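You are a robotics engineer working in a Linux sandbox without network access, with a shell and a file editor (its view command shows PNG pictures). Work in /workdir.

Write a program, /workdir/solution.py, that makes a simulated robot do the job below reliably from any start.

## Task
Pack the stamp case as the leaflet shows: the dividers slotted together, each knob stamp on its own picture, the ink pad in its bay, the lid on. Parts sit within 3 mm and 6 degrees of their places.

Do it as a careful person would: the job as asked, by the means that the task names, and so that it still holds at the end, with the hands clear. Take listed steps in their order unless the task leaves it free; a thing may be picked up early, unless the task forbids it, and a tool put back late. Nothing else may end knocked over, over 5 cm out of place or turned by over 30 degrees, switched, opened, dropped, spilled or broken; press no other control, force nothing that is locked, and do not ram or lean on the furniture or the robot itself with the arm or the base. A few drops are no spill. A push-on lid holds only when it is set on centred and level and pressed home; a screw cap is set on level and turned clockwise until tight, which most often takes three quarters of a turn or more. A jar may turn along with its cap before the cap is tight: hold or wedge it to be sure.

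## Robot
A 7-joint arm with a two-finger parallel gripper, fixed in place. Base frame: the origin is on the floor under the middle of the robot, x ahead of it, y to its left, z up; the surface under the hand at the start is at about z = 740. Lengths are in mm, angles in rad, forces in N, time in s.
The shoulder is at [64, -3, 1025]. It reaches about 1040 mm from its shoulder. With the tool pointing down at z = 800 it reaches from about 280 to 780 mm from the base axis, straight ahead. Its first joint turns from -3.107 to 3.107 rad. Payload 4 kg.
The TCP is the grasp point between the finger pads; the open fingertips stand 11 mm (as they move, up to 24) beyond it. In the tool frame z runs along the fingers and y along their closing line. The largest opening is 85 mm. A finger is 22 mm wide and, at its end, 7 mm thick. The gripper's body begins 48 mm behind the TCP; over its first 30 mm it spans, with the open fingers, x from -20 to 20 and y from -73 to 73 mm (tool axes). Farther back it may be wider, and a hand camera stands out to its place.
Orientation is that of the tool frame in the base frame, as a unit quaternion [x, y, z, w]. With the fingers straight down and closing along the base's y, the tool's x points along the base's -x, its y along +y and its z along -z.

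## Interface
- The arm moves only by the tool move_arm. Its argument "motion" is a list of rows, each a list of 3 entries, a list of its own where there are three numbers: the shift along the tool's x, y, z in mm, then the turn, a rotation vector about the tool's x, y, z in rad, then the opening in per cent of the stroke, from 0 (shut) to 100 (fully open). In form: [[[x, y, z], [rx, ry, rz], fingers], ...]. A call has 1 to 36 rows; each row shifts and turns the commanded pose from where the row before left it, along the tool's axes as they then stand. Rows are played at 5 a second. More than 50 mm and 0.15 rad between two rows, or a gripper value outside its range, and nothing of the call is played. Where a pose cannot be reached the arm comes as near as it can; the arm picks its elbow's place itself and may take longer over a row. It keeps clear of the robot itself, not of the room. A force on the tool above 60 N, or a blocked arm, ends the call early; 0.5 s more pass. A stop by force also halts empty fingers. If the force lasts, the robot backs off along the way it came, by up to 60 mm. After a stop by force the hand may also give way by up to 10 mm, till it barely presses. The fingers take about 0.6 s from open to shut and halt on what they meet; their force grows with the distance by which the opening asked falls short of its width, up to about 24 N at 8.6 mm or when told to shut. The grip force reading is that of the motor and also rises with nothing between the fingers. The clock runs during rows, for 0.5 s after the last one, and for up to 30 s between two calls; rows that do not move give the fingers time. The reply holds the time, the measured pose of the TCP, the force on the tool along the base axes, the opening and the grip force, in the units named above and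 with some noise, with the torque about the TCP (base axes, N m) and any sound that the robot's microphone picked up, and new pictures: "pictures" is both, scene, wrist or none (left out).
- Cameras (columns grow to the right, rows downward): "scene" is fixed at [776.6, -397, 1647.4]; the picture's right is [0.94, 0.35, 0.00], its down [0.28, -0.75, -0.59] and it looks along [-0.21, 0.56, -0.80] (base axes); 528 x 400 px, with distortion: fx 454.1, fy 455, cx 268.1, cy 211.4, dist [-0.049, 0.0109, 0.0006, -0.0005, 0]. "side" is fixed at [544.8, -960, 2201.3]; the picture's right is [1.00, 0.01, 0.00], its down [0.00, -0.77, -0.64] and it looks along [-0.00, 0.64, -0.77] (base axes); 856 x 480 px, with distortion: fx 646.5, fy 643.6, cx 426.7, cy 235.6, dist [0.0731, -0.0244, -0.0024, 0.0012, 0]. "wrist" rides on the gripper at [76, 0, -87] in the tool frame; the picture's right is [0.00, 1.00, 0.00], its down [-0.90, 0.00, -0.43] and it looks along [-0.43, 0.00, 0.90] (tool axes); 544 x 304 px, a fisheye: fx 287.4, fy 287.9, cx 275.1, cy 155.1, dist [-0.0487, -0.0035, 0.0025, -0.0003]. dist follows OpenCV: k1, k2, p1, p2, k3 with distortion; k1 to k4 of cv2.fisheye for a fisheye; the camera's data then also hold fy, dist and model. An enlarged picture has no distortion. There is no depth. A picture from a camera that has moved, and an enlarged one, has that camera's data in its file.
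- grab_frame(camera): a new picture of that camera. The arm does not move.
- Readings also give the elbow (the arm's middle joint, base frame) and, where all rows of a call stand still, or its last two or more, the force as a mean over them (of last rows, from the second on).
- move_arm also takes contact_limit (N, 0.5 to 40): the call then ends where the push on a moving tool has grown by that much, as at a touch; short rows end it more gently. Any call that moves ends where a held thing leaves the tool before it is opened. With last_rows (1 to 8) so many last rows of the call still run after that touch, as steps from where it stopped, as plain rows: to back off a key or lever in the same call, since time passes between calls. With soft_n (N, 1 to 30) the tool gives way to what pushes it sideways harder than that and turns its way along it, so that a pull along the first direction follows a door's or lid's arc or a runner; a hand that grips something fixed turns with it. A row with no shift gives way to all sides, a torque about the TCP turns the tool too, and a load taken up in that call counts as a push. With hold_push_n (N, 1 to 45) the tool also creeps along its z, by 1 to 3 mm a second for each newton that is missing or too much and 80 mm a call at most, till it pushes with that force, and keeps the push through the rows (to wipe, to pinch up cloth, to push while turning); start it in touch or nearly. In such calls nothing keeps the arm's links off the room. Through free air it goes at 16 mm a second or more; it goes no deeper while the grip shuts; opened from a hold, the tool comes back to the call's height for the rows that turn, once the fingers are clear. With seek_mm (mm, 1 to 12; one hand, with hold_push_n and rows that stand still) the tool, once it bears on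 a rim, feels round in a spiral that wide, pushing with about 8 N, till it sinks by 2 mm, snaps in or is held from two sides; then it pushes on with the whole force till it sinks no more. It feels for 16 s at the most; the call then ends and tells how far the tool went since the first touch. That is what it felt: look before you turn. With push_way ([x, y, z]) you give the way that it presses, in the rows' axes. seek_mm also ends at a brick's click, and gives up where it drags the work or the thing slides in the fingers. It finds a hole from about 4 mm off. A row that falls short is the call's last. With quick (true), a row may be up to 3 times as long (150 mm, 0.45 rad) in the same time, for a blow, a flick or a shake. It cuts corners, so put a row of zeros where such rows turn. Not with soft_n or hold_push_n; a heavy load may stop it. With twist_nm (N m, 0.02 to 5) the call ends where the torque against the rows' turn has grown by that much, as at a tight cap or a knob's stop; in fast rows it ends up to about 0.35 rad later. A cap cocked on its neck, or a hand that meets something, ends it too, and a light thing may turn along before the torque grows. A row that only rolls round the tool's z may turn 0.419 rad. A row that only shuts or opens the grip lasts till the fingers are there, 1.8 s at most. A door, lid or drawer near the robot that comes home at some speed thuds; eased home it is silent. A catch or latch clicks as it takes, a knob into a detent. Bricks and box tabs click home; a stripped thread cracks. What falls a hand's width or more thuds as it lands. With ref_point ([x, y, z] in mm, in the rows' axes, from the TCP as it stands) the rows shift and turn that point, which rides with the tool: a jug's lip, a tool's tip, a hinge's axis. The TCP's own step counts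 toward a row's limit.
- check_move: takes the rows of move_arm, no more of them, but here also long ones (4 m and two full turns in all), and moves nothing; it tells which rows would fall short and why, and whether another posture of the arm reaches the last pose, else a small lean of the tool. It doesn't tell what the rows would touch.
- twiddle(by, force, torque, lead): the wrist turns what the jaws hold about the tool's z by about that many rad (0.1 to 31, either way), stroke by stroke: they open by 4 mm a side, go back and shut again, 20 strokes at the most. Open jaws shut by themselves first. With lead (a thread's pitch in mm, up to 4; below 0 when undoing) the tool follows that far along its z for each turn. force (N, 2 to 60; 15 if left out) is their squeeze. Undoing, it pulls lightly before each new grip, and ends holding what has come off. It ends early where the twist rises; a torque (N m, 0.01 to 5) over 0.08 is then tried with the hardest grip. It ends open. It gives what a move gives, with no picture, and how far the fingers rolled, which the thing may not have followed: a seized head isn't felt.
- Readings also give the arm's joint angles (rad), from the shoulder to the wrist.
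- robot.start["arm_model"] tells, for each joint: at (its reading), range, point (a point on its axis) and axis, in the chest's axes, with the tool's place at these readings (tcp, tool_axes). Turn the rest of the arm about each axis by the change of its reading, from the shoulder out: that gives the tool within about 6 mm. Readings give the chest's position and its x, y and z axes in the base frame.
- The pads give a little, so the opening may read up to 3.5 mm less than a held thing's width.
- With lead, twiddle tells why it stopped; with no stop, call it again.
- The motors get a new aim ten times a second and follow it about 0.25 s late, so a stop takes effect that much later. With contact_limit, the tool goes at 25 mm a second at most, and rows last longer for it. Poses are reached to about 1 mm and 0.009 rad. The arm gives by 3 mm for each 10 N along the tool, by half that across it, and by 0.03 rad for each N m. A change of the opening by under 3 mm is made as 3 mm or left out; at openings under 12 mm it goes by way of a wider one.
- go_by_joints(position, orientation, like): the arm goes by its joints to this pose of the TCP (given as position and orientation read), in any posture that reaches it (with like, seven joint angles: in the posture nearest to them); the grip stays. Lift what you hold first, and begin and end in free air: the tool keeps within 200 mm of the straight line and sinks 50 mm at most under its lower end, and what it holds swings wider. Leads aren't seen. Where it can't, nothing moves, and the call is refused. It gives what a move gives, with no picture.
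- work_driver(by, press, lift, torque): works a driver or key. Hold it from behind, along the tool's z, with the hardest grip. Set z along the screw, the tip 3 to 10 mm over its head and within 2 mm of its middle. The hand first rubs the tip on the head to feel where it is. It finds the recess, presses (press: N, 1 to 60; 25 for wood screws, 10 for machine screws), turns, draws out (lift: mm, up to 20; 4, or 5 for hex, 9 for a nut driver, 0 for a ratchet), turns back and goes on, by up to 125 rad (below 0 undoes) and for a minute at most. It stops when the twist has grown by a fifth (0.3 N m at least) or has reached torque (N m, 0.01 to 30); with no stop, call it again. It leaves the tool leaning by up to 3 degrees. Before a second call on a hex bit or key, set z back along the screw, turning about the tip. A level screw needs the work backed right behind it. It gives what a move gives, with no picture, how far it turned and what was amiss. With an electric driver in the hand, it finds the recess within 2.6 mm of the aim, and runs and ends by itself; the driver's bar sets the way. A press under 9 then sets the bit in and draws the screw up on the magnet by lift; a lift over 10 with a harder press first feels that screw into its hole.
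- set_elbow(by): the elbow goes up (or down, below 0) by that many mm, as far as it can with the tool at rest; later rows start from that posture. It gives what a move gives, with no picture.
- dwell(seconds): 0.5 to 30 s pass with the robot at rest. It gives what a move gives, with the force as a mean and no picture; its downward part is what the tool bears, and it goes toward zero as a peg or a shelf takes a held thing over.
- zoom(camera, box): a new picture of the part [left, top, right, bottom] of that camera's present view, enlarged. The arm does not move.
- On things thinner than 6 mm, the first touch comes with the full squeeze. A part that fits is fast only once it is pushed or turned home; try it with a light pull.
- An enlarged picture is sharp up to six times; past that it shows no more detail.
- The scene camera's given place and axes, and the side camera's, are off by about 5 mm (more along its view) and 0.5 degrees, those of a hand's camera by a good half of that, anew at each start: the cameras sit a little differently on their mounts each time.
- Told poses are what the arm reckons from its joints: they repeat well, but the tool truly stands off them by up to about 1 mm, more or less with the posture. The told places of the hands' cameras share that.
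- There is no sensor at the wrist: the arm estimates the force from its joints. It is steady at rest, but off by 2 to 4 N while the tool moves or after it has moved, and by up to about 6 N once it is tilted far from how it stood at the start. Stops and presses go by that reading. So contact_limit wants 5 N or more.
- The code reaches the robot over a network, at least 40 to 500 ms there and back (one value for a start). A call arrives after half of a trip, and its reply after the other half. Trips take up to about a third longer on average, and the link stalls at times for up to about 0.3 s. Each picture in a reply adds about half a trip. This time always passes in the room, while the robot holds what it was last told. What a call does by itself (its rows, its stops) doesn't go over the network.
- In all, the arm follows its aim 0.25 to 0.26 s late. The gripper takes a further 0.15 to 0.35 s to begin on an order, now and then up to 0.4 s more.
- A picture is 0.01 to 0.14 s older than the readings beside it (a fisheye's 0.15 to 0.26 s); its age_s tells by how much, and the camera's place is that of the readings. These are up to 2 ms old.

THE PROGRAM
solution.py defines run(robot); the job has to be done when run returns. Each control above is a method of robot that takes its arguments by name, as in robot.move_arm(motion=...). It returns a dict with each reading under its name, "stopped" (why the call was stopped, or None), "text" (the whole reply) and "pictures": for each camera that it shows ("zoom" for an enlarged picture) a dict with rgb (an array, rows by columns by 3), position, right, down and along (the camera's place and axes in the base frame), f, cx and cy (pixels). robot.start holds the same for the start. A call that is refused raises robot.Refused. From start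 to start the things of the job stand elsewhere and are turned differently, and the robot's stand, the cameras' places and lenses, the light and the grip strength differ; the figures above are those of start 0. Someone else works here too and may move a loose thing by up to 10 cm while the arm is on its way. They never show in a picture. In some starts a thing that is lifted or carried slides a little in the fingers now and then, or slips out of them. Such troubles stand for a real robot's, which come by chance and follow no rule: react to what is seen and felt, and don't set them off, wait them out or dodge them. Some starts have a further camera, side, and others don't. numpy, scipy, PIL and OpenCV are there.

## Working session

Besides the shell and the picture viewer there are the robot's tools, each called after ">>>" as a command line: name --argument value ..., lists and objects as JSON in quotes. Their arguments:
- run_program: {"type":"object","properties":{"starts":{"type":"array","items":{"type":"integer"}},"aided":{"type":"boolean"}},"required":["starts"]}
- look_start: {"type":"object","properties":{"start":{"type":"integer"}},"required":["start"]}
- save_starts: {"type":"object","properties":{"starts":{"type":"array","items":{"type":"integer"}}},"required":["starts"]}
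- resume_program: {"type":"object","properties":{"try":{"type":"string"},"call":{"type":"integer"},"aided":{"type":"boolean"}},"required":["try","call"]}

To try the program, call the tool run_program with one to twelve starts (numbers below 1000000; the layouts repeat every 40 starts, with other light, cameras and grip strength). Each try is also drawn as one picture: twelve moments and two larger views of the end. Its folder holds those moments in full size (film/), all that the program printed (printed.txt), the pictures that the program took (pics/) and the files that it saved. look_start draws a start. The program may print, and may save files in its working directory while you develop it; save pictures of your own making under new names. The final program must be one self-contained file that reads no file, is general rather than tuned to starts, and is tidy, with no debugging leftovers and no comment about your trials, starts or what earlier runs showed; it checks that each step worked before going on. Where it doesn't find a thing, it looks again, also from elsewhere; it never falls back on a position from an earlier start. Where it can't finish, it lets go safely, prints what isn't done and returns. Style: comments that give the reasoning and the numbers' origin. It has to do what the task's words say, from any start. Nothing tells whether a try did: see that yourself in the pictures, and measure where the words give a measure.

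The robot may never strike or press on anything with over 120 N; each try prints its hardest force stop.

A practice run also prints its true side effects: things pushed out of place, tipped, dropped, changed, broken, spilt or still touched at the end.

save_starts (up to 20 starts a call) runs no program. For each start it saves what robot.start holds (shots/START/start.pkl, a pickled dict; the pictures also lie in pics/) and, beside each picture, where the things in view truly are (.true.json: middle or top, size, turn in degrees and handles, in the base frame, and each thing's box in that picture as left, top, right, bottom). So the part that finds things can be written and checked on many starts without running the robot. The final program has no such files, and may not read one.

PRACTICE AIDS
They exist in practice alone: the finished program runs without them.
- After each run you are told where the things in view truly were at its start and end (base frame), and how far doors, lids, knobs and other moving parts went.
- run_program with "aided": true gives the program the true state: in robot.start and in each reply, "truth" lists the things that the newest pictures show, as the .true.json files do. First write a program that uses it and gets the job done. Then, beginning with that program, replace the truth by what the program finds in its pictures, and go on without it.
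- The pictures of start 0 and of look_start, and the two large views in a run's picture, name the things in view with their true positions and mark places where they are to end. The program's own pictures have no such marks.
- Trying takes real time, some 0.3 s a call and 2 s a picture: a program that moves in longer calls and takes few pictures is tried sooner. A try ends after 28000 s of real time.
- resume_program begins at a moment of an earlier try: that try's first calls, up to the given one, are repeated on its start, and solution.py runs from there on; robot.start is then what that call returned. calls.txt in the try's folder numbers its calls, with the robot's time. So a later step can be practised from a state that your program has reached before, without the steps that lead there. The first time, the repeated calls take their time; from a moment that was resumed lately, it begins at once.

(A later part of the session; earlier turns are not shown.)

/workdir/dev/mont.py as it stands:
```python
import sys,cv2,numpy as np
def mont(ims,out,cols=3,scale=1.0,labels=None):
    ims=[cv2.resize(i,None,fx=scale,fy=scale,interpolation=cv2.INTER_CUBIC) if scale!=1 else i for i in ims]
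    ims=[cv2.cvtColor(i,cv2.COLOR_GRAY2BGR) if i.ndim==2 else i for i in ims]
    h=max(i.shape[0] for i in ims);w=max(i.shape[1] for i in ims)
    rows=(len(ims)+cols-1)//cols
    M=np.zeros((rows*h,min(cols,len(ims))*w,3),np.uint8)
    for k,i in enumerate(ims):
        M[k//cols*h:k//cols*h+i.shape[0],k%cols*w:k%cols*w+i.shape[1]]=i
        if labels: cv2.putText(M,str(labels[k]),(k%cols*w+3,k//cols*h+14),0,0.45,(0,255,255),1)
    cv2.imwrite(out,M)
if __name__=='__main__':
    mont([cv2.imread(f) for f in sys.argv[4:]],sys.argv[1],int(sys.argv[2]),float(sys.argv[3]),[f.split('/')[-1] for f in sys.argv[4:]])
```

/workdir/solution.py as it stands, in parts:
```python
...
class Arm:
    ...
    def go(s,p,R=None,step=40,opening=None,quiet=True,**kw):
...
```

View /workdir/v/a.jpg

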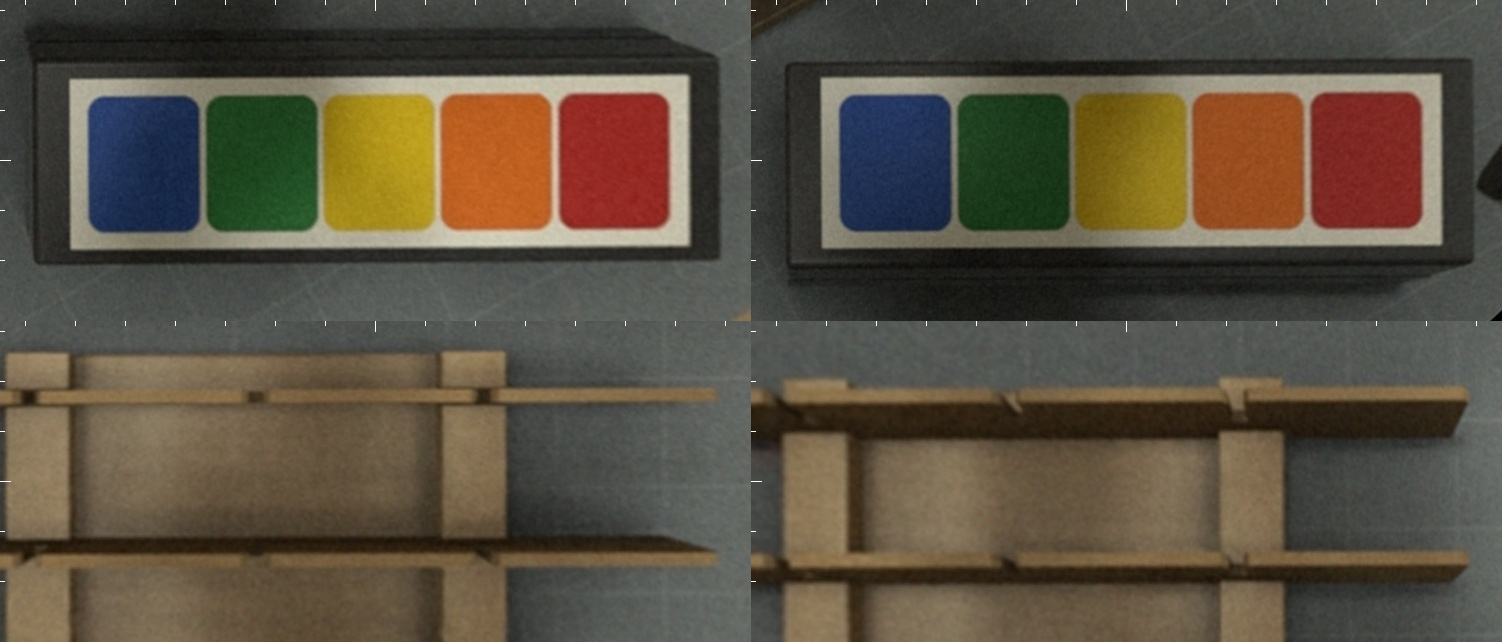

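```bash
cd /workdir
mkdir -p src; cat > src/1_parts.py <<'E'
"""Packs the stamp case in the leaflet's order: long dividers, short dividers, the blue,
green and red stamps, the ink pad, the lid.

Everything is located with the hand camera, by fitting the parts' edges to enlarged pictures.
Each part is looked at before it is gripped, while it is held and after it is let go.

Lengths are in mm and angles in rad. A pose is a 4 x 4 matrix; a part's own frame has its
origin in the middle of its foot, x along its length and z up. The parts' sizes were
triangulated from hand-camera pictures; the robot's figures are from its description.
"""
import itertools

import cv2
import numpy as np
from scipy import ndimage
from scipy.optimize import least_squares
from scipy.spatial.transform import Rotation

UP = np.array([0.0, 0.0, 1.0])


# ---------------------------------------------------------------------------- poses

def frame(axes, origin):
    pose = np.eye(4)
    pose[:3, :3], pose[:3, 3] = axes, origin
    return pose


def shift(x=0.0, y=0.0, z=0.0):
    return frame(np.eye(3), (x, y, z))


def turn(x=0.0, y=0.0, z=0.0):
    return frame(cv2.Rodrigues(np.array([x, y, z], float))[0], 0.0)


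def nudge(six):
    """The pose made of a shift and a rotation vector."""
    return shift(*six[:3]) @ turn(*six[3:])


def inverse(pose):
    return frame(pose[:3, :3].T, -pose[:3, :3].T @ pose[:3, 3])


def between(a, b):
    """The shift and rotation vector that lead from a to b, along a's axes."""
    step = inverse(a) @ b
    return np.r_[step[:3, 3], Rotation.from_matrix(step[:3, :3]).as_rotvec()]


def carry(pose, points):
    return np.asarray(points, float) @ pose[:3, :3].T + pose[:3, 3]


def norm(v):
    return np.linalg.norm(v, axis=-1)


def unit(v):
    return v / (norm(v)[..., None] + 1e-12)


def wrap(angle):
    return (angle + np.pi) % (2 * np.pi) - np.pi


def swing(a, b):
    """The rotation vector of the shortest turn from direction a to direction b."""
    axis = np.cross(a, b)
    return unit(axis) * np.arctan2(norm(axis), np.dot(a, b))


def tilt_of(pose):
    return np.arccos(np.clip(pose[2, 2], -1, 1))


def yaw_of(pose):
    return np.arctan2(pose[1, 0], pose[0, 0])


def apart(a, b):
    return norm(a[:3, 3] - b[:3, 3])


HALF_TURN = turn(z=np.pi)


# ---------------------------------------------------------------------------- the kit

class Shape:
    """What a camera sees of a part: points on its edges, and boxes that block the view.

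    A row of `edges` is a point, the edge's direction there, and 1 if the edge is known to be
    brighter on its left (seen from above), else 0. A solid is (low corner, high corner).
    """

    def __init__(self, edges, solids=()):
        self.edges = np.vstack(edges)
        self.solids = list(solids)
        self.points = self.edges[:, :3]


def line(a, b, step=4.0, bright=0):
    a, b = np.array(a, float), np.array(b, float)
    count = max(2, int(norm(b - a) / step))
    points = a + (b - a) * ((np.arange(count) + 1) / (count + 1))[:, None]
    return np.c_[points, np.tile(np.r_[unit(b - a), bright], (count, 1))]


def rectangle(half_x, half_y, z, x=0.0, y=0.0, step=4.0, bright=0):
    corners = [(x + i * half_x, y + j * half_y, z)
               for i, j in ((-1, -1), (1, -1), (1, 1), (-1, 1), (-1, -1))]
    return np.vstack([line(a, b, step, bright) for a, b in zip(corners, corners[1:])])


def circle(radius, z, count=72, bright=0):
    angle = np.arange(count) * 2 * np.pi / count
    c, s, one = np.cos(angle), np.sin(angle), np.ones(count)
    return np.c_[radius * c, radius * s, z * one, -s, c, 0 * one, bright * one]


def block(half_x, half_y, low, high, x=0.0, y=0.0):
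    return np.array([[x - half_x, y - half_y, low], [x + half_x, y + half_y, high]])


# The case: x points to the pad's bay, y to the blue row. The lid goes over a lip and rests on
# a ledge. The picture card lies on the floor, under a grid of 4 x 3 cells.
CASE_HALF = (132.0, 82.0)
LIP_HALF = (125.6, 75.2)
CARD_Z, LEDGE_Z, RIM_Z = 5.0, 22.0, 31.0
GRID_X, PITCH = -26.95, 46.0
BAY_X, BAY_Z = 92.35, 21.0
CELLS = np.array([(GRID_X + PITCH * (column - 1.5), PITCH * (1 - row), CARD_Z)
                  for row in range(3) for column in range(4)])
CELL_NAMES = ("sun cloud raindrop lightning clover apple spruce blossom "
              "note diamond crown arrow").split()
CELL_CHANNEL = [2] * 4 + [1] * 4 + [0] * 4      # a blue, a green and a red row, as RGB indices
# Where the centre of area of each printed picture lies, from the middle of its cell.
INK_CENTRES = CELLS + np.array([
    (0.0, 0.3, 0), (0.0, -0.2, 0), (0.0, -1.4, 0), (0.0, 0.5, 0),
    (0.1, 0.8, 0), (0.2, -1.9, 0), (0.0, -0.4, 0), (-0.1, 0.3, 0),
    (-0.8, -1.6, 0), (0.1, 0.1, 0), (0.0, -0.9, 0), (0.7, 0.3, 0)])
CASE = Shape(
    [rectangle(*LIP_HALF, RIM_Z), rectangle(*CASE_HALF, LEDGE_Z), rectangle(*CASE_HALF, 0),
     rectangle(90.75, 67.75, 29.5, x=GRID_X), rectangle(22.75, 69.8, RIM_Z, x=BAY_X)],
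    [block(*CASE_HALF, 0, CARD_Z - 1), block(3.0, 75, 0, 30.5, x=67.0),
     block(4.0, 75, 0, 30.5, x=-121.6), block(5.2, 75, 0, RIM_Z, x=120.4)]
    + [solid for side in (-1, 1) for solid in (
        block(125.6, 2.7, 0, RIM_Z, y=side * 72.5), block(92, 2, 0, 29.5, GRID_X, side * 69.75),
        block(132, 4, 0, LEDGE_Z, y=side * 78), block(4, 82, 0, LEDGE_Z, x=side * 128))])

# The dividers. The long ones have three flared slots in the top edge.
LONG, SHORT, DIVIDER_HEIGHT, DIVIDER_THICK = 186.0, 140.0, 26.0, 2.5


def divider_top(length, z=DIVIDER_HEIGHT, y=0.0, step=2.0):
    """The outline of a divider's top edge, with the short cross edges sampled densely."""
    cuts = [x + side * 2.8 for x in (-PITCH, 0, PITCH) for side in (-1, 1) if length == LONG]
    ends, half = [-length / 2] + cuts + [length / 2], DIVIDER_THICK / 2
    edges = []
    for a, b in zip(ends[::2], ends[1::2]):
        edges += [line((a, y + s, z), (b, y + s, z), step) for s in (-half, half)]
        edges += [line((x, y - half / 2, z), (x, y + half / 2, z), step / 8) for x in (a, b)]
    return np.vstack(edges)


DIVIDERS = {length: Shape([divider_top(length)]) for length in (LONG, SHORT)}
# They come standing 33 mm apart in a rack with two rails, 4 mm above its foot.
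RACK_SLOTS = [(LONG, 33.0), (LONG, 66.0), (SHORT, 0.0), (SHORT, -33.0), (SHORT, -66.0)]
RACK_FLOOR = 4.0


def rack_shape(slots):
    top = RACK_FLOOR + DIVIDER_HEIGHT
    return Shape([divider_top(length, top, y, 4.0) for length, y in slots]
                 + [rectangle(6.25, 75, 12.0, x=x) for x in (-43.75, 43.75)],
                 [block(length / 2, DIVIDER_THICK / 2, RACK_FLOOR, top, y=y)
                  for length, y in slots])


# A stamp: a wooden foot, a neck, and a head with the picture on a white disc.
STAMP_HEIGHT, FOOT_RADIUS, HEAD_RADIUS, DISC_RADIUS = 51.0, 20.0, 12.2, 10.9
DISC = Shape([circle(DISC_RADIUS, STAMP_HEIGHT, bright=1)])

# The ink pad: a black box with a white label and five inks; x points to the red one.
PAD_HALF, PAD_HEIGHT, INK_PITCH = (68.5, 20.0), 22.0, 23.5
PAD = Shape([rectangle(62, 17, PAD_HEIGHT, step=2.0, bright=1)]
            + [rectangle(11.0, 13.6, PAD_HEIGHT, x=k * INK_PITCH) for k in range(-2, 3)])

# The lid: a shallow box, open below, with a bar for a handle.
LID_HEIGHT, HANDLE_HALF, HANDLE_TOP = 38.0, (35.0, 7.0), 58.0
LID = Shape([rectangle(*CASE_HALF, LID_HEIGHT), rectangle(*CASE_HALF, 0),
             rectangle(*HANDLE_HALF, HANDLE_TOP), rectangle(*HANDLE_HALF, LID_HEIGHT)],
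            [block(*CASE_HALF, 0, LID_HEIGHT), block(*HANDLE_HALF, LID_HEIGHT, HANDLE_TOP)])

TABLE_Z = 740.0


E
cat > src/2_vision.py <<'E'
# ---------------------------------------------------------------------------- pictures

def fingertip(opening):
    """How far the fingertips stand beyond the TCP: the fingers swing forward as they shut."""
    return 22.0 - 11.0 * (opening / 85.0) ** 2.5


def gripper_solids(opening):
    """Pads, finger backs, links and body as boxes in the tool frame."""
    tip, gap = fingertip(opening), opening / 2
    solids = [block(40, 75, -150, -48)]
    for side in (-1, 1):
        solids += [block(12, 4, tip - 40, tip + 1, y=side * (gap + 3.7)),
                   block(9, 9, tip - 60, tip - 6, y=side * (gap + 9)),
                   block(20, 25, -60, tip - 38, y=side * (0.8 * gap + 25))]
    return solids


def hidden(points, eye, solids):
    """Which points have one of the boxes between them and the eye (all in one frame)."""
    blocked = np.zeros(len(points), bool)
    way = eye - points + 1e-9
    for low, high in solids:
        # Boxes are shrunk a little, so that they don't hide their own edges.
        a, b = (low + 0.1 - points) / way, (high - 0.1 - points) / way
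        enter, leave = np.minimum(a, b).max(1), np.maximum(a, b).min(1)
        blocked |= (enter < leave) & (leave > 0) & (enter < 1)
    return blocked


def camera_pose(picture):
    axes = np.column_stack([picture[key] for key in ("right", "down", "along")])
    return frame(Rotation.from_matrix(axes).as_matrix(), picture["position"])


class View:
    """An enlarged (so undistorted) picture, with the hand's place when it was taken."""

    def __init__(self, picture, mount, tool, opening):
        self.rgb = np.asarray(picture["rgb"], np.float32)
        self.size = np.array(self.rgb.shape[1::-1])
        self.f = picture["f"]
        self.centre = np.array([picture["cx"], picture["cy"]]) - PIXEL_MIDDLE
        self.told = camera_pose(picture)
        self.tool, self.opening = tool, opening
        self.remount(mount)

    def remount(self, mount):
        """Corrects the camera's told place by the error of its mount."""
        self.pose = self.told @ mount
        self.eye = self.pose[:3, 3]

    def project(self, points):
        local = (points - self.eye) @ self.pose[:3, :3]
        return self.centre + self.f * local[..., :2] / np.maximum(local[..., 2:], 1.0)

    def rays(self, pixels):
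        flat = (np.asarray(pixels, float) - self.centre) / self.f
        return unit(np.concatenate([flat, np.ones_like(flat[..., :1])], -1) @ self.pose[:3, :3].T)

    def on_level(self, pixels, z):
        rays = self.rays(pixels)
        return self.eye + rays * (z - self.eye[2]) / np.minimum(rays[..., 2:], -0.05)

    def sample(self, pixels):
        pixels = np.asarray(pixels, np.float32)
        return cv2.remap(self.rgb, pixels[..., 0], pixels[..., 1], cv2.INTER_LINEAR,
                         borderMode=cv2.BORDER_REPLICATE)

    def colours(self, points):
        return self.sample(self.project(points)[None])[0]

    def sees(self, points):
        """Which points are in the picture and not behind the gripper."""
        pixels, to_tool = self.project(points), inverse(self.tool)
        return (((pixels > 3) & (pixels < self.size - 4)).all(1)
                & ~hidden(carry(to_tool, points), carry(to_tool, self.eye),
                          gripper_solids(self.opening)))

    def flat(self, pose, half, step):
        """The xy plane of a pose, seen square on: columns run along x and rows along y."""
        count = int(round(half / step))
        plane = (inverse(self.pose) @ pose @ shift(-count * step, -count * step))[:3, [0, 1, 3]]
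        lens = np.array([[self.f, 0, self.centre[0]], [0, self.f, self.centre[1]], [0, 0, 1]])
        return cv2.warpPerspective(
            self.rgb, lens @ plane @ np.diag([step, step, 1.0]), (2 * count + 1,) * 2,
            flags=cv2.INTER_LINEAR | cv2.WARP_INVERSE_MAP, borderMode=cv2.BORDER_REPLICATE)

PIXEL_MIDDLE = 0.0

# ---------------------------------------------------------------------------- edge fitting

EDGE_FLOOR = 0.025      # least change of colour per pixel, as a share of brightness: above grain


class EdgeScan:
    """How strongly the picture changes across each visible edge point of a shape."""

    def __init__(self, view, shape, pose, reach):
        seen = view.sees(carry(pose, shape.points))
        seen &= ~hidden(shape.points, carry(inverse(pose), view.eye), shape.solids)
        self.index = np.flatnonzero(seen)
        if not seen.any():
            return
        local, way, bright = np.split(shape.edges[seen], [3, 6], axis=1)
        pixels = view.project(carry(pose, local))
        along = unit(view.project(carry(pose, local + 0.1 * way)) - pixels)
        left = along[:, ::-1] * [1, -1]
        # Pixels by which each point moves across its edge for each of the pose's six changes.
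        self.slope = np.column_stack([
            ((view.project(carry(pose @ nudge(change), local)) - pixels) * left).sum(1) / 1e-4
            for change in np.eye(6) * 1e-4])
        self.scale = view.f / np.median(carry(inverse(view.pose) @ pose, local)[:, 2])
        count = int(2 * max(reach * self.scale, 2.0)) + 5
        self.offsets = np.arange(-count, count + 1) * 0.5
        across = pixels[:, None] + self.offsets[:, None] * left[:, None]
        colour = np.mean([view.sample(across + k * along[:, None]) for k in (-1.5, -.5, .5, 1.5)], 0)
        change = 2 * ndimage.gaussian_filter1d(colour, 1.4, axis=1, order=1, mode="nearest")
        self.change = norm(change) * ((bright == 0) | (change.sum(2) > 0))
        self.strength = self.change / (norm(colour) + 40)

    def nearest(self, reach):
        """For each point, the offset in pixels to the likeliest edge; NaN where there is none."""
        before, here, after = self.change[:, :-2], self.change[:, 1:-1], self.change[:, 2:]
        strength, offsets = self.strength[:, 1:-1], self.offsets[1:-1]
        merit = ((here >= before) & (here > after) & (strength > EDGE_FLOOR)) * np.sqrt(strength)
        merit = merit * np.exp(-(offsets / max(reach * self.scale, 2.0)) ** 2)
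        best = np.arange(len(merit)), merit.argmax(1)
        bend = np.minimum(before[best] - 2 * here[best] + after[best], -1e-6)
        summit = offsets[best[1]] + 0.25 * (before[best] - after[best]) / bend
        return np.where(merit[best] > 0, summit, np.nan)


def scan_edges(views, shape, pose, reach):
    scans = [EdgeScan(view, shape, pose, reach) for view in views]
    return [scan for scan in scans if len(scan.index)]


def slide_to_edges(views, shape, pose, reach):
    """Tries all shifts and turns in the shape's plane, up to `reach`; parallel edges a few mm
    apart would trap a fit that only went downhill."""
    steps = np.linspace(-reach, reach, 2 * int(min(reach / 0.5, 12)) + 1)
    lever = max(norm(shape.points[:, :2]).max(), 40.0)
    tries = np.array([(x, y, 0, 0, 0, a / lever)
                      for x in steps for y in steps for a in steps[::2] * 0.7], np.float32)
    merit = -1e-3 * norm(tries)
    for scan in scan_edges(views, shape, pose, 2 * reach):
        worth = ndimage.gaussian_filter1d(np.minimum(scan.strength, 0.1), 0.6 * scan.scale, axis=1)
        for slope, row in zip(scan.slope, worth):
            merit += np.interp(tries @ slope, scan.offsets, row)
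    return pose @ nudge(tries[merit.argmax()])


# How far a fit may stray from its first guess: x, y, z and the turns about them.
LEVEL = np.array([10, 10, 2, 0.002, 0.002, 0.1])
FREE = np.array([10, 10, 10, 0.2, 0.2, 0.2])


def fit(views, shape, guess, freedom=FREE, reach=1.5):
    """Moves a shape until its edges lie on those in the pictures.

    Returns the pose and the share of its visible edge points that have found an edge.
    """
    pose, share = guess, 0.0
    for narrowing in (1.0, 0.7, 0.5, 0.35, 0.35):
        scans = scan_edges(views, shape, pose, reach)
        if sum(len(scan.index) for scan in scans) < 0.15 * len(shape.points):
            return pose, 0.0
        slope = np.vstack([scan.slope for scan in scans])
        offset = np.concatenate([scan.nearest(reach * narrowing) for scan in scans])
        offset = np.nan_to_num(offset, nan=1e3)
        slack = np.concatenate([np.full(len(scan.index), max(0.6, 0.5 * reach * narrowing
                                                             * scan.scale)) for scan in scans])
        step, strayed = np.zeros(6), between(guess, pose)
        for _ in range(6):
            # Points on one edge err together, so about ten of them count as one measurement.
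            weight = 0.1 / slack ** 2 / (1 + ((offset - slope @ step) / slack) ** 2 / 2) ** 2
            step = np.linalg.solve((slope.T * weight) @ slope + np.diag(freedom ** -2.0),
                                   (slope.T * weight) @ offset - strayed / freedom ** 2)
        pose = pose @ nudge(step)
        share = np.mean(np.abs(offset - slope @ step) < 1.5 * slack)
    return pose, share


# ---------------------------------------------------------------------------- searching

def straight_directions(view, z):
    """The commonest directions of straight edges on a level, as yaws within a quarter turn."""
    grey = np.uint8(view.rgb.mean(2))
    lines = cv2.createLineSegmentDetector().detect(grey)[0]
    if lines is None:
        return []
    ends = view.on_level(lines.reshape(-1, 2, 2), z)
    way = (ends[:, 1] - ends[:, 0])[view.sees(ends.mean(1))]
    fourfold, weight = 4 * np.arctan2(way[:, 1], way[:, 0]), np.clip(norm(way) - 15, 0, 150)
    yaws = []
    while len(yaws) < 6 and weight.sum() > 40:
        close = np.abs(wrap(fourfold[:, None] - fourfold)) < 0.1
        group = close[(close @ weight).argmax()]
        yaws.append(np.angle(np.sum((weight * np.exp(1j * fourfold))[group])) / 4)
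        weight = weight * ~group
    return yaws


def search_outline(view, shape, foot_z, height):
    """Rough poses, the best first, at which the shape's edges at that height match the picture."""
    step = 1.5
    edges = shape.edges[np.abs(shape.points[:, 2] - height) < 2]
    corners = view.on_level(view.size * np.array([(0, 0), (1, 0), (0, .7), (1, .7)]), foot_z)
    middle = view.on_level(view.size * [0.5, 0.4], foot_z + height)
    count = int(min(norm(corners - middle).max(), 480) / step)
    cells = np.round(edges[:, :2] / step).astype(int)
    span = np.abs(cells).max(0)
    stencils = np.zeros((2, 2 * span[1] + 1, 2 * span[0] + 1), np.float32)
    np.add.at(stencils, (np.int_(np.abs(edges[:, 3]) > 0.5), *(cells + span).T[::-1]), 1)
    found = []
    for yaw in straight_directions(view, foot_z + height):
        plane = shift(*middle) @ turn(z=yaw)
        image = np.log(cv2.GaussianBlur(view.flat(plane, count * step, step), (0, 0), 0.7) + 20)
        dx, dy = (norm(cv2.Sobel(image, -1, *order)) / 8 for order in ((1, 0), (0, 1)))
        maps = [cv2.blur(cv2.dilate(np.clip((a - 2 * b) / 0.08, 0, 1), np.ones((3, 3))), (3, 3))
                for a, b in ((dx, dy), (dy, dx))]
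        for quarter in range(4):
            merit = sum(cv2.filter2D(maps[(k + quarter) % 2], -1,
                                     np.rot90(stencils[k], -quarter).copy(),
                                     borderType=cv2.BORDER_CONSTANT) for k in (0, 1))
            _, best, _, spot = cv2.minMaxLoc(merit)
            found.append((best / len(edges), plane @ shift(*(np.array(spot) - count) * step, -height)
                          @ turn(z=quarter * np.pi / 2)))
    return sorted(found, key=lambda item: -item[0])


E
cat > dev/load.py <<'E'
import sys,glob,pickle,json,time;sys.path.insert(0,'/workdir/dev')
from mont import mont
for _f in sorted(glob.glob('/workdir/src/*.py')): exec(compile(open(_f).read(),_f,'exec'))
np.set_printoptions(suppress=True,precision=2,linewidth=170)
def old(d,mount=np.eye(4)):
    return {p['tag']:View(p,mount,frame(p['tR'],p['tp']),p['grip']) for p in pickle.load(open(d+'/pics.pkl','rb')) if 'dist' not in p}
def draw(view,items,im=None):
    im=np.uint8(view.rgb[:,:,::-1]).copy() if im is None else im
    for shape,pose in items:
        W=carry(pose,shape.points);ok=view.sees(W)&~hidden(shape.points,carry(inverse(pose),view.eye),shape.solids)
        for u,v in np.round(view.project(W[ok])).astype(int): im[v,u]=(255,0,255)
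    return im
def truth(i):
    T={}
    for f in sorted(glob.glob(f'/workdir/shots/{i%40}/pics/*.true.json')):
        for t in json.load(open(f))['things']: T[(t['name'],tuple(t['centre']))]=t
    return list(T.values())
def show(p): return '[%.1f %.1f %.1f | yaw %.1f tilt %.1f]'%(*p[:3,3],np.degrees(yaw_of(p)),np.degrees(tilt_of(p)))
E
cat > /tmp/h.py <<'E'
exec(open('/workdir/dev/load.py').read())
for d in sorted(glob.glob('runs/007*')):
    V=old(d);print(d)
    for name,sh,h in (('case',CASE,RIM_Z),('rack',rack_shape(RACK_SLOTS),30),('pad',PAD,22),('lid',LID,38)):
        t=time.time()
        c=sorted([(m,k,p) for k,v in V.items() if k not in('s3','s-3') for m,p in search_outline(v,sh,745,h)[:2]],key=lambda a:-a[0])
        out=[]
        for m,k,p in [c[0],c[1],next(a for a in c if apart(a[2],c[0][2])>30)]:
            p=slide_to_edges([V[k]],sh,p,4);p,s=fit([V[k]],sh,p,reach=2.5);out.append('%.2f %.2f %s'%(m,s,show(p)))
        print(name,*out,round(time.time()-t,1))
E
python3 /tmp/h.py
```

```text
runs/007_start16
case 0.98 0.84 [636.0 373.9 745.6 | yaw -45.1 tilt 0.8] 0.96 0.83 [636.0 373.9 745.6 | yaw -45.1 tilt 0.8] 0.61 0.45 [735.5 53.6 733.8 | yaw 135.6 tilt 3.0] 3.6
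rack 0.91 0.61 [728.8 63.6 750.1 | yaw -45.2 tilt 2.6] 0.90 0.00 [797.4 802.7 745.0 | yaw -138.4 tilt 0.0] 0.90 0.00 [797.4 802.7 745.0 | yaw -138.4 tilt 0.0] 4.4
pad 0.99 0.96 [548.3 244.2 750.1 | yaw -34.6 tilt 2.8] 0.99 0.96 [548.3 244.2 750.1 | yaw 145.4 tilt 2.8] 0.80 0.41 [703.1 21.3 739.6 | yaw 134.6 tilt 3.5] 3.4
lid 0.87 0.89 [964.8 169.3 744.8 | yaw 115.0 tilt 2.5] 0.87 0.89 [964.8 169.3 744.8 | yaw -65.0 tilt 2.5] 0.72 0.43 [776.0 812.5 747.1 | yaw 42.1 tilt 2.5] 3.9
runs/007_start19
case 0.98 0.76 [624.0 274.5 736.7 | yaw 43.7 tilt 3.3] 0.93 0.89 [621.9 271.1 751.5 | yaw 44.0 tilt 0.4] 0.62 0.45 [707.0 -51.9 741.7 | yaw 134.7 tilt 2.4] 3.5
rack 0.92 0.60 [706.4 -44.0 750.0 | yaw -45.1 tilt 4.0] 0.91 0.60 [706.5 -44.0 750.0 | yaw -45.1 tilt 4.0] 0.89 0.00 [717.9 -68.1 745.0 | yaw -59.5 tilt 0.0] 4.4
pad 1.00 0.00 [494.2 147.2 745.0 | yaw 131.0 tilt 0.0] 1.00 0.00 [494.2 147.2 745.0 | yaw -49.0 tilt 0.0] 0.79 0.45 [685.5 -50.5 738.3 | yaw 134.4 tilt 9.6] 3.4
lid 0.88 0.92 [876.7 60.9 751.4 | yaw 131.3 tilt 0.4] 0.88 0.92 [876.7 60.9 751.4 | yaw -48.7 tilt 0.4] 0.77 0.70 [607.6 261.6 743.3 | yaw 44.1 tilt 1.0] 3.9
runs/007_start2
case 0.91 0.88 [526.9 339.8 744.1 | yaw -45.7 tilt 2.3] 0.85 0.83 [529.6 337.4 739.7 | yaw -45.7 tilt 1.6] 0.63 0.41 [626.8 12.1 746.2 | yaw 134.3 tilt 2.3] 3.6
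rack 0.90 0.00 [689.1 -44.7 745.0 | yaw -51.6 tilt 0.0] 0.89 0.00 [698.8 -59.2 745.0 | yaw 127.0 tilt 0.0] 0.85 0.57 [652.6 50.2 750.7 | yaw -45.8 tilt 5.9] 4.3
pad 0.96 0.00 [417.6 217.2 745.0 | yaw 127.0 tilt 0.0] 0.96 0.00 [417.6 217.2 745.0 | yaw -53.0 tilt 0.0] 0.79 0.38 [609.6 13.9 745.1 | yaw 135.2 tilt 9.3] 3.3
lid 0.96 0.78 [767.3 163.5 742.5 | yaw 134.4 tilt 0.4] 0.96 0.78 [767.3 163.5 742.5 | yaw -45.6 tilt 0.4] 0.67 0.92 [524.2 338.6 741.2 | yaw 133.9 tilt 5.9] 3.9
runs/007_start37
case 0.98 0.78 [632.0 381.2 746.5 | yaw -45.4 tilt 2.0] 0.97 0.78 [632.0 381.2 746.4 | yaw -45.4 tilt 1.9] 0.60 0.48 [721.5 48.0 741.2 | yaw 135.2 tilt 7.0] 3.6
rack 0.92 0.53 [727.6 61.9 750.6 | yaw -45.2 tilt 1.6] 0.91 0.60 [722.8 66.0 755.5 | yaw -45.2 tilt 3.9] 0.90 0.00 [746.2 46.7 745.0 | yaw 128.8 tilt 0.0] 4.5
pad 0.98 0.92 [534.8 254.5 747.9 | yaw 137.0 tilt 2.7] 0.98 0.92 [534.8 254.5 747.9 | yaw -43.0 tilt 2.7] 0.82 0.43 [692.5 43.0 738.1 | yaw 134.2 tilt 8.4] 3.4
lid 0.94 0.95 [871.7 201.7 747.8 | yaw 134.6 tilt 0.1] 0.94 0.95 [871.7 201.7 747.8 | yaw -45.4 tilt 0.1] 0.69 0.37 [907.9 622.1 751.0 | yaw 33.4 tilt 1.3] 4.0
runs/007_start5
case 0.99 0.85 [671.2 -172.4 742.9 | yaw -89.2 tilt 0.5] 0.93 0.58 [670.3 -172.0 743.8 | yaw -87.6 tilt 3.1] 0.62 0.44 [515.8 -474.4 737.8 | yaw 91.2 tilt 1.8] 3.4
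rack 0.91 0.61 [521.8 -460.3 744.2 | yaw -89.1 tilt 1.9] 0.90 0.00 [1142.3 -145.4 745.0 | yaw -8.6 tilt 0.0] 0.90 0.00 [1142.3 -145.4 745.0 | yaw -8.6 tilt 0.0] 4.2
pad 1.00 0.00 [506.9 -184.9 745.0 | yaw 86.6 tilt 0.0] 1.00 0.00 [506.9 -184.9 745.0 | yaw -93.4 tilt 0.0] 0.80 0.37 [566.8 -481.9 746.4 | yaw 91.1 tilt 3.7] 3.3
lid 0.93 0.86 [720.7 -467.2 742.9 | yaw 90.8 tilt 0.8] 0.93 0.86 [720.7 -467.2 742.8 | yaw -89.2 tilt 0.8] 0.70 0.55 [667.0 -181.3 745.1 | yaw 90.2 tilt 3.6] 3.9
runs/007_start7
case 0.95 0.81 [611.8 330.6 739.8 | yaw 127.3 tilt 1.6] 0.86 0.82 [613.2 330.9 741.0 | yaw 127.2 tilt 0.6] 0.61 0.43 [633.7 20.2 746.2 | yaw 134.9 tilt 0.2] 3.8
rack 0.86 0.00 [887.9 706.2 745.0 | yaw -141.7 tilt 0.0] 0.86 0.00 [878.6 705.9 745.0 | yaw 38.3 tilt 0.0] 0.78 0.61 [608.4 7.0 751.8 | yaw 135.7 tilt 10.2] 4.5
pad 0.81 0.44 [644.6 45.3 741.8 | yaw -44.7 tilt 8.1] 0.81 0.44 [644.6 45.3 741.8 | yaw 135.3 tilt 8.1] 0.81 0.63 [674.0 60.8 748.6 | yaw -44.5 tilt 11.7] 3.5
lid 0.88 0.77 [858.3 149.0 740.3 | yaw 31.7 tilt 1.9] 0.88 0.77 [858.3 149.0 740.3 | yaw -148.3 tilt 2.0] 0.73 0.56 [921.2 645.8 745.1 | yaw 38.5 tilt 1.3] 3.9
```

```bash
cd /workdir
cat > /tmp/i.py <<'E'
exec(open('/workdir/dev/load.py').read())
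V=old('runs/006_start0',nudge(np.load('dev/cal6.npy')))
for v in V.values(): v.told=shift(z=.9)@v.told; v.remount(nudge(np.load('dev/cal6.npy')))
ims=[]
for t in ('rack135','fing60','fing30','fing0'):
    v=V[t];g=np.stack(np.meshgrid(np.arange(0,544,4),np.arange(0,544,4)),-1).reshape(-1,2)
    ok=v.sees(v.eye+v.rays(g)*300);im=np.uint8(np.clip(v.rgb[:,:,::-1]*1.4,0,255)).copy();im[g[~ok,1],g[~ok,0]]=(0,255,255);ims.append(cv2.resize(cv2.dilate(im,np.ones((2,2))),(360,360)))
mont(ims,'v/a.jpg',4)
def lines(views,shape,pose,reach):
    # per straight edge: offset across and up
    E=shape.edges;seg=np.r_[0,np.cumsum((norm(np.diff(E[:,3:6],axis=0))>.1)|(norm(np.diff(E[:,:3],axis=0))>8))]
    sc=scan_edges(views,shape,pose,reach)
    for k in np.unique(seg):
        e=E[seg==k];ax=1 if abs(e[0,3])>.5 else 0;A=[];b=[];n=0
        for s in sc:
            m=seg[s.index]==k;o=s.nearest(reach)[m];n+=m.sum()>3
            if np.isfinite(o).sum()>max(3,.6*len(o)): A.append(s.slope[m][:,[ax,2]].mean(0)/s.scale);b.append(np.nanmedian(o)/s.scale)
        if len(b)>1:
            A=np.array(A);b=np.array(b);r=least_squares(lambda x:np.r_[A@x-b,x*.03],[0,0],loss='cauchy',f_scale=.2)
            print(e[:,:3].mean(0),'xy'[ax],r.x,len(b),n,np.median(abs(A@r.x-b)).round(2))
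vs=[v for t,v in V.items() if t[:3] in('det','cas','car')]
p,s=fit(vs,CASE,shift(603.3,276.7,747)@turn(z=-np.pi/4),LEVEL);print(show(p),s);lines(vs,CASE,p,1.5)
vs=[v for t,v in V.items() if t[:3]=='lid']
p=shift(603,277,747)@turn(z=-np.pi/4)@shift(295,46);p=slide_to_edges(vs,LID,p,6);p,s=fit(vs,LID,p,reach=3);print(show(p),s);lines(vs,LID,p,2.5)
vs=[v for t,v in V.items() if t[:3]=='pad']
p=search_outline(vs[0],PAD,747,22)[0][1];p=slide_to_edges(vs,PAD,p,3);p,s=fit(vs,PAD,p);print(show(p),s);lines(vs,Shape([PAD.edges[:200]]),p,1)
E
python3 /tmp/i.py
```

```text
[603.5 277.0 746.6 | yaw -44.8 tilt 0.1] 0.7284297963558414
[ -0.  -75.2  31. ] y [-0.4   0.28] 25 25 0.07
[125.6   0.   31. ] x [-0.33  0.5 ] 8 8 0.05
[ 0.  75.2 31. ] y [0.05 0.97] 24 24 0.11
[-125.6   -0.    31. ] x [0.25 0.38] 20 20 0.1
[  0. -82.  22.] y [0.29 0.49] 25 25 0.1
[132.   0.  22.] x [-0.84  1.42] 4 4 0.05
[-0. 82. 22.] y [-0.45  0.8 ] 24 24 0.1
[-132.   -0.   22.] x [0.65 1.23] 15 15 0.08
[-26.95 -67.75  29.5 ] y [0.4  0.58] 23 23 0.09
[63.8  0.  29.5] x [-0.1  -0.05] 24 24 0.11
[-26.95  67.75  29.5 ] y [-0.28  0.16] 22 22 0.08
[ 92.35 -69.8   31.  ] y [-0.95 -0.58] 10 10 0.06
[115.1   0.   31. ] x [-0.06  0.13] 10 10 0.04
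[92.35 69.8  31.  ] y [ 0.63 -0.  ] 10 10 0.12
[69.6 -0.  31. ] x [-0.02  0.14] 21 22 0.08
[844.4 100.6 748.5 | yaw -44.8 tilt 0.1] 0.8800978792822186
[  0. -82.  38.] y [0.29 0.57] 8 8 0.09
[132.   0.  38.] x [-0.36  0.49] 3 3 0.07
[-0. 82. 38.] y [0.04 0.09] 3 3 0.03
[-132.   -0.   38.] x [0.45 0.42] 4 4 0.1
[  0. -82.   0.] y [ 0.22 -1.98] 4 4 0.07
[ 0. -7. 58.] y [-0.11 -1.16] 4 4 0.07
[-0.  7. 58.] y [-0.41 -0.68] 4 4 0.06
[ 0. -7. 38.] y [ 0.71 -1.32] 8 8 0.08
[467.9 200.3 747.0 | yaw 106.0 tilt 0.2] 1.0
[ -0. -17.  22.] y [-0.13  0.16] 4 4 0.08
[62.  0. 22.] x [-0.06 -0.12] 4 4 0.08
[ 0. 17. 22.] y [0.03 0.01] 4 4 0.06
[-62.  -0.  22.] x [0.01 0.  ] 4 4 0.11
[-47.  -13.6  22. ] y [0.07 0.08] 4 4 0.09
[-36.  -0.  22.] x [ 0.09 -0.07] 4 4 0.09
[-47.   13.6  22. ] y [ 0.04 -0.11] 4 4 0.09
[-58.   0.  22.] x [-0.18 -0.22] 4 4 0.1
[-23.5 -13.6  22. ] y [0.04 0.1 ] 4 4 0.08
[-12.5  -0.   22. ] x [ 0.19 -0.1 ] 4 4 0.1
[-23.5  13.6  22. ] y [ 0.06 -0.07] 4 4 0.08
[-34.5    3.89  22.  ] x [-0.06 -0.23] 4 4 0.12
```

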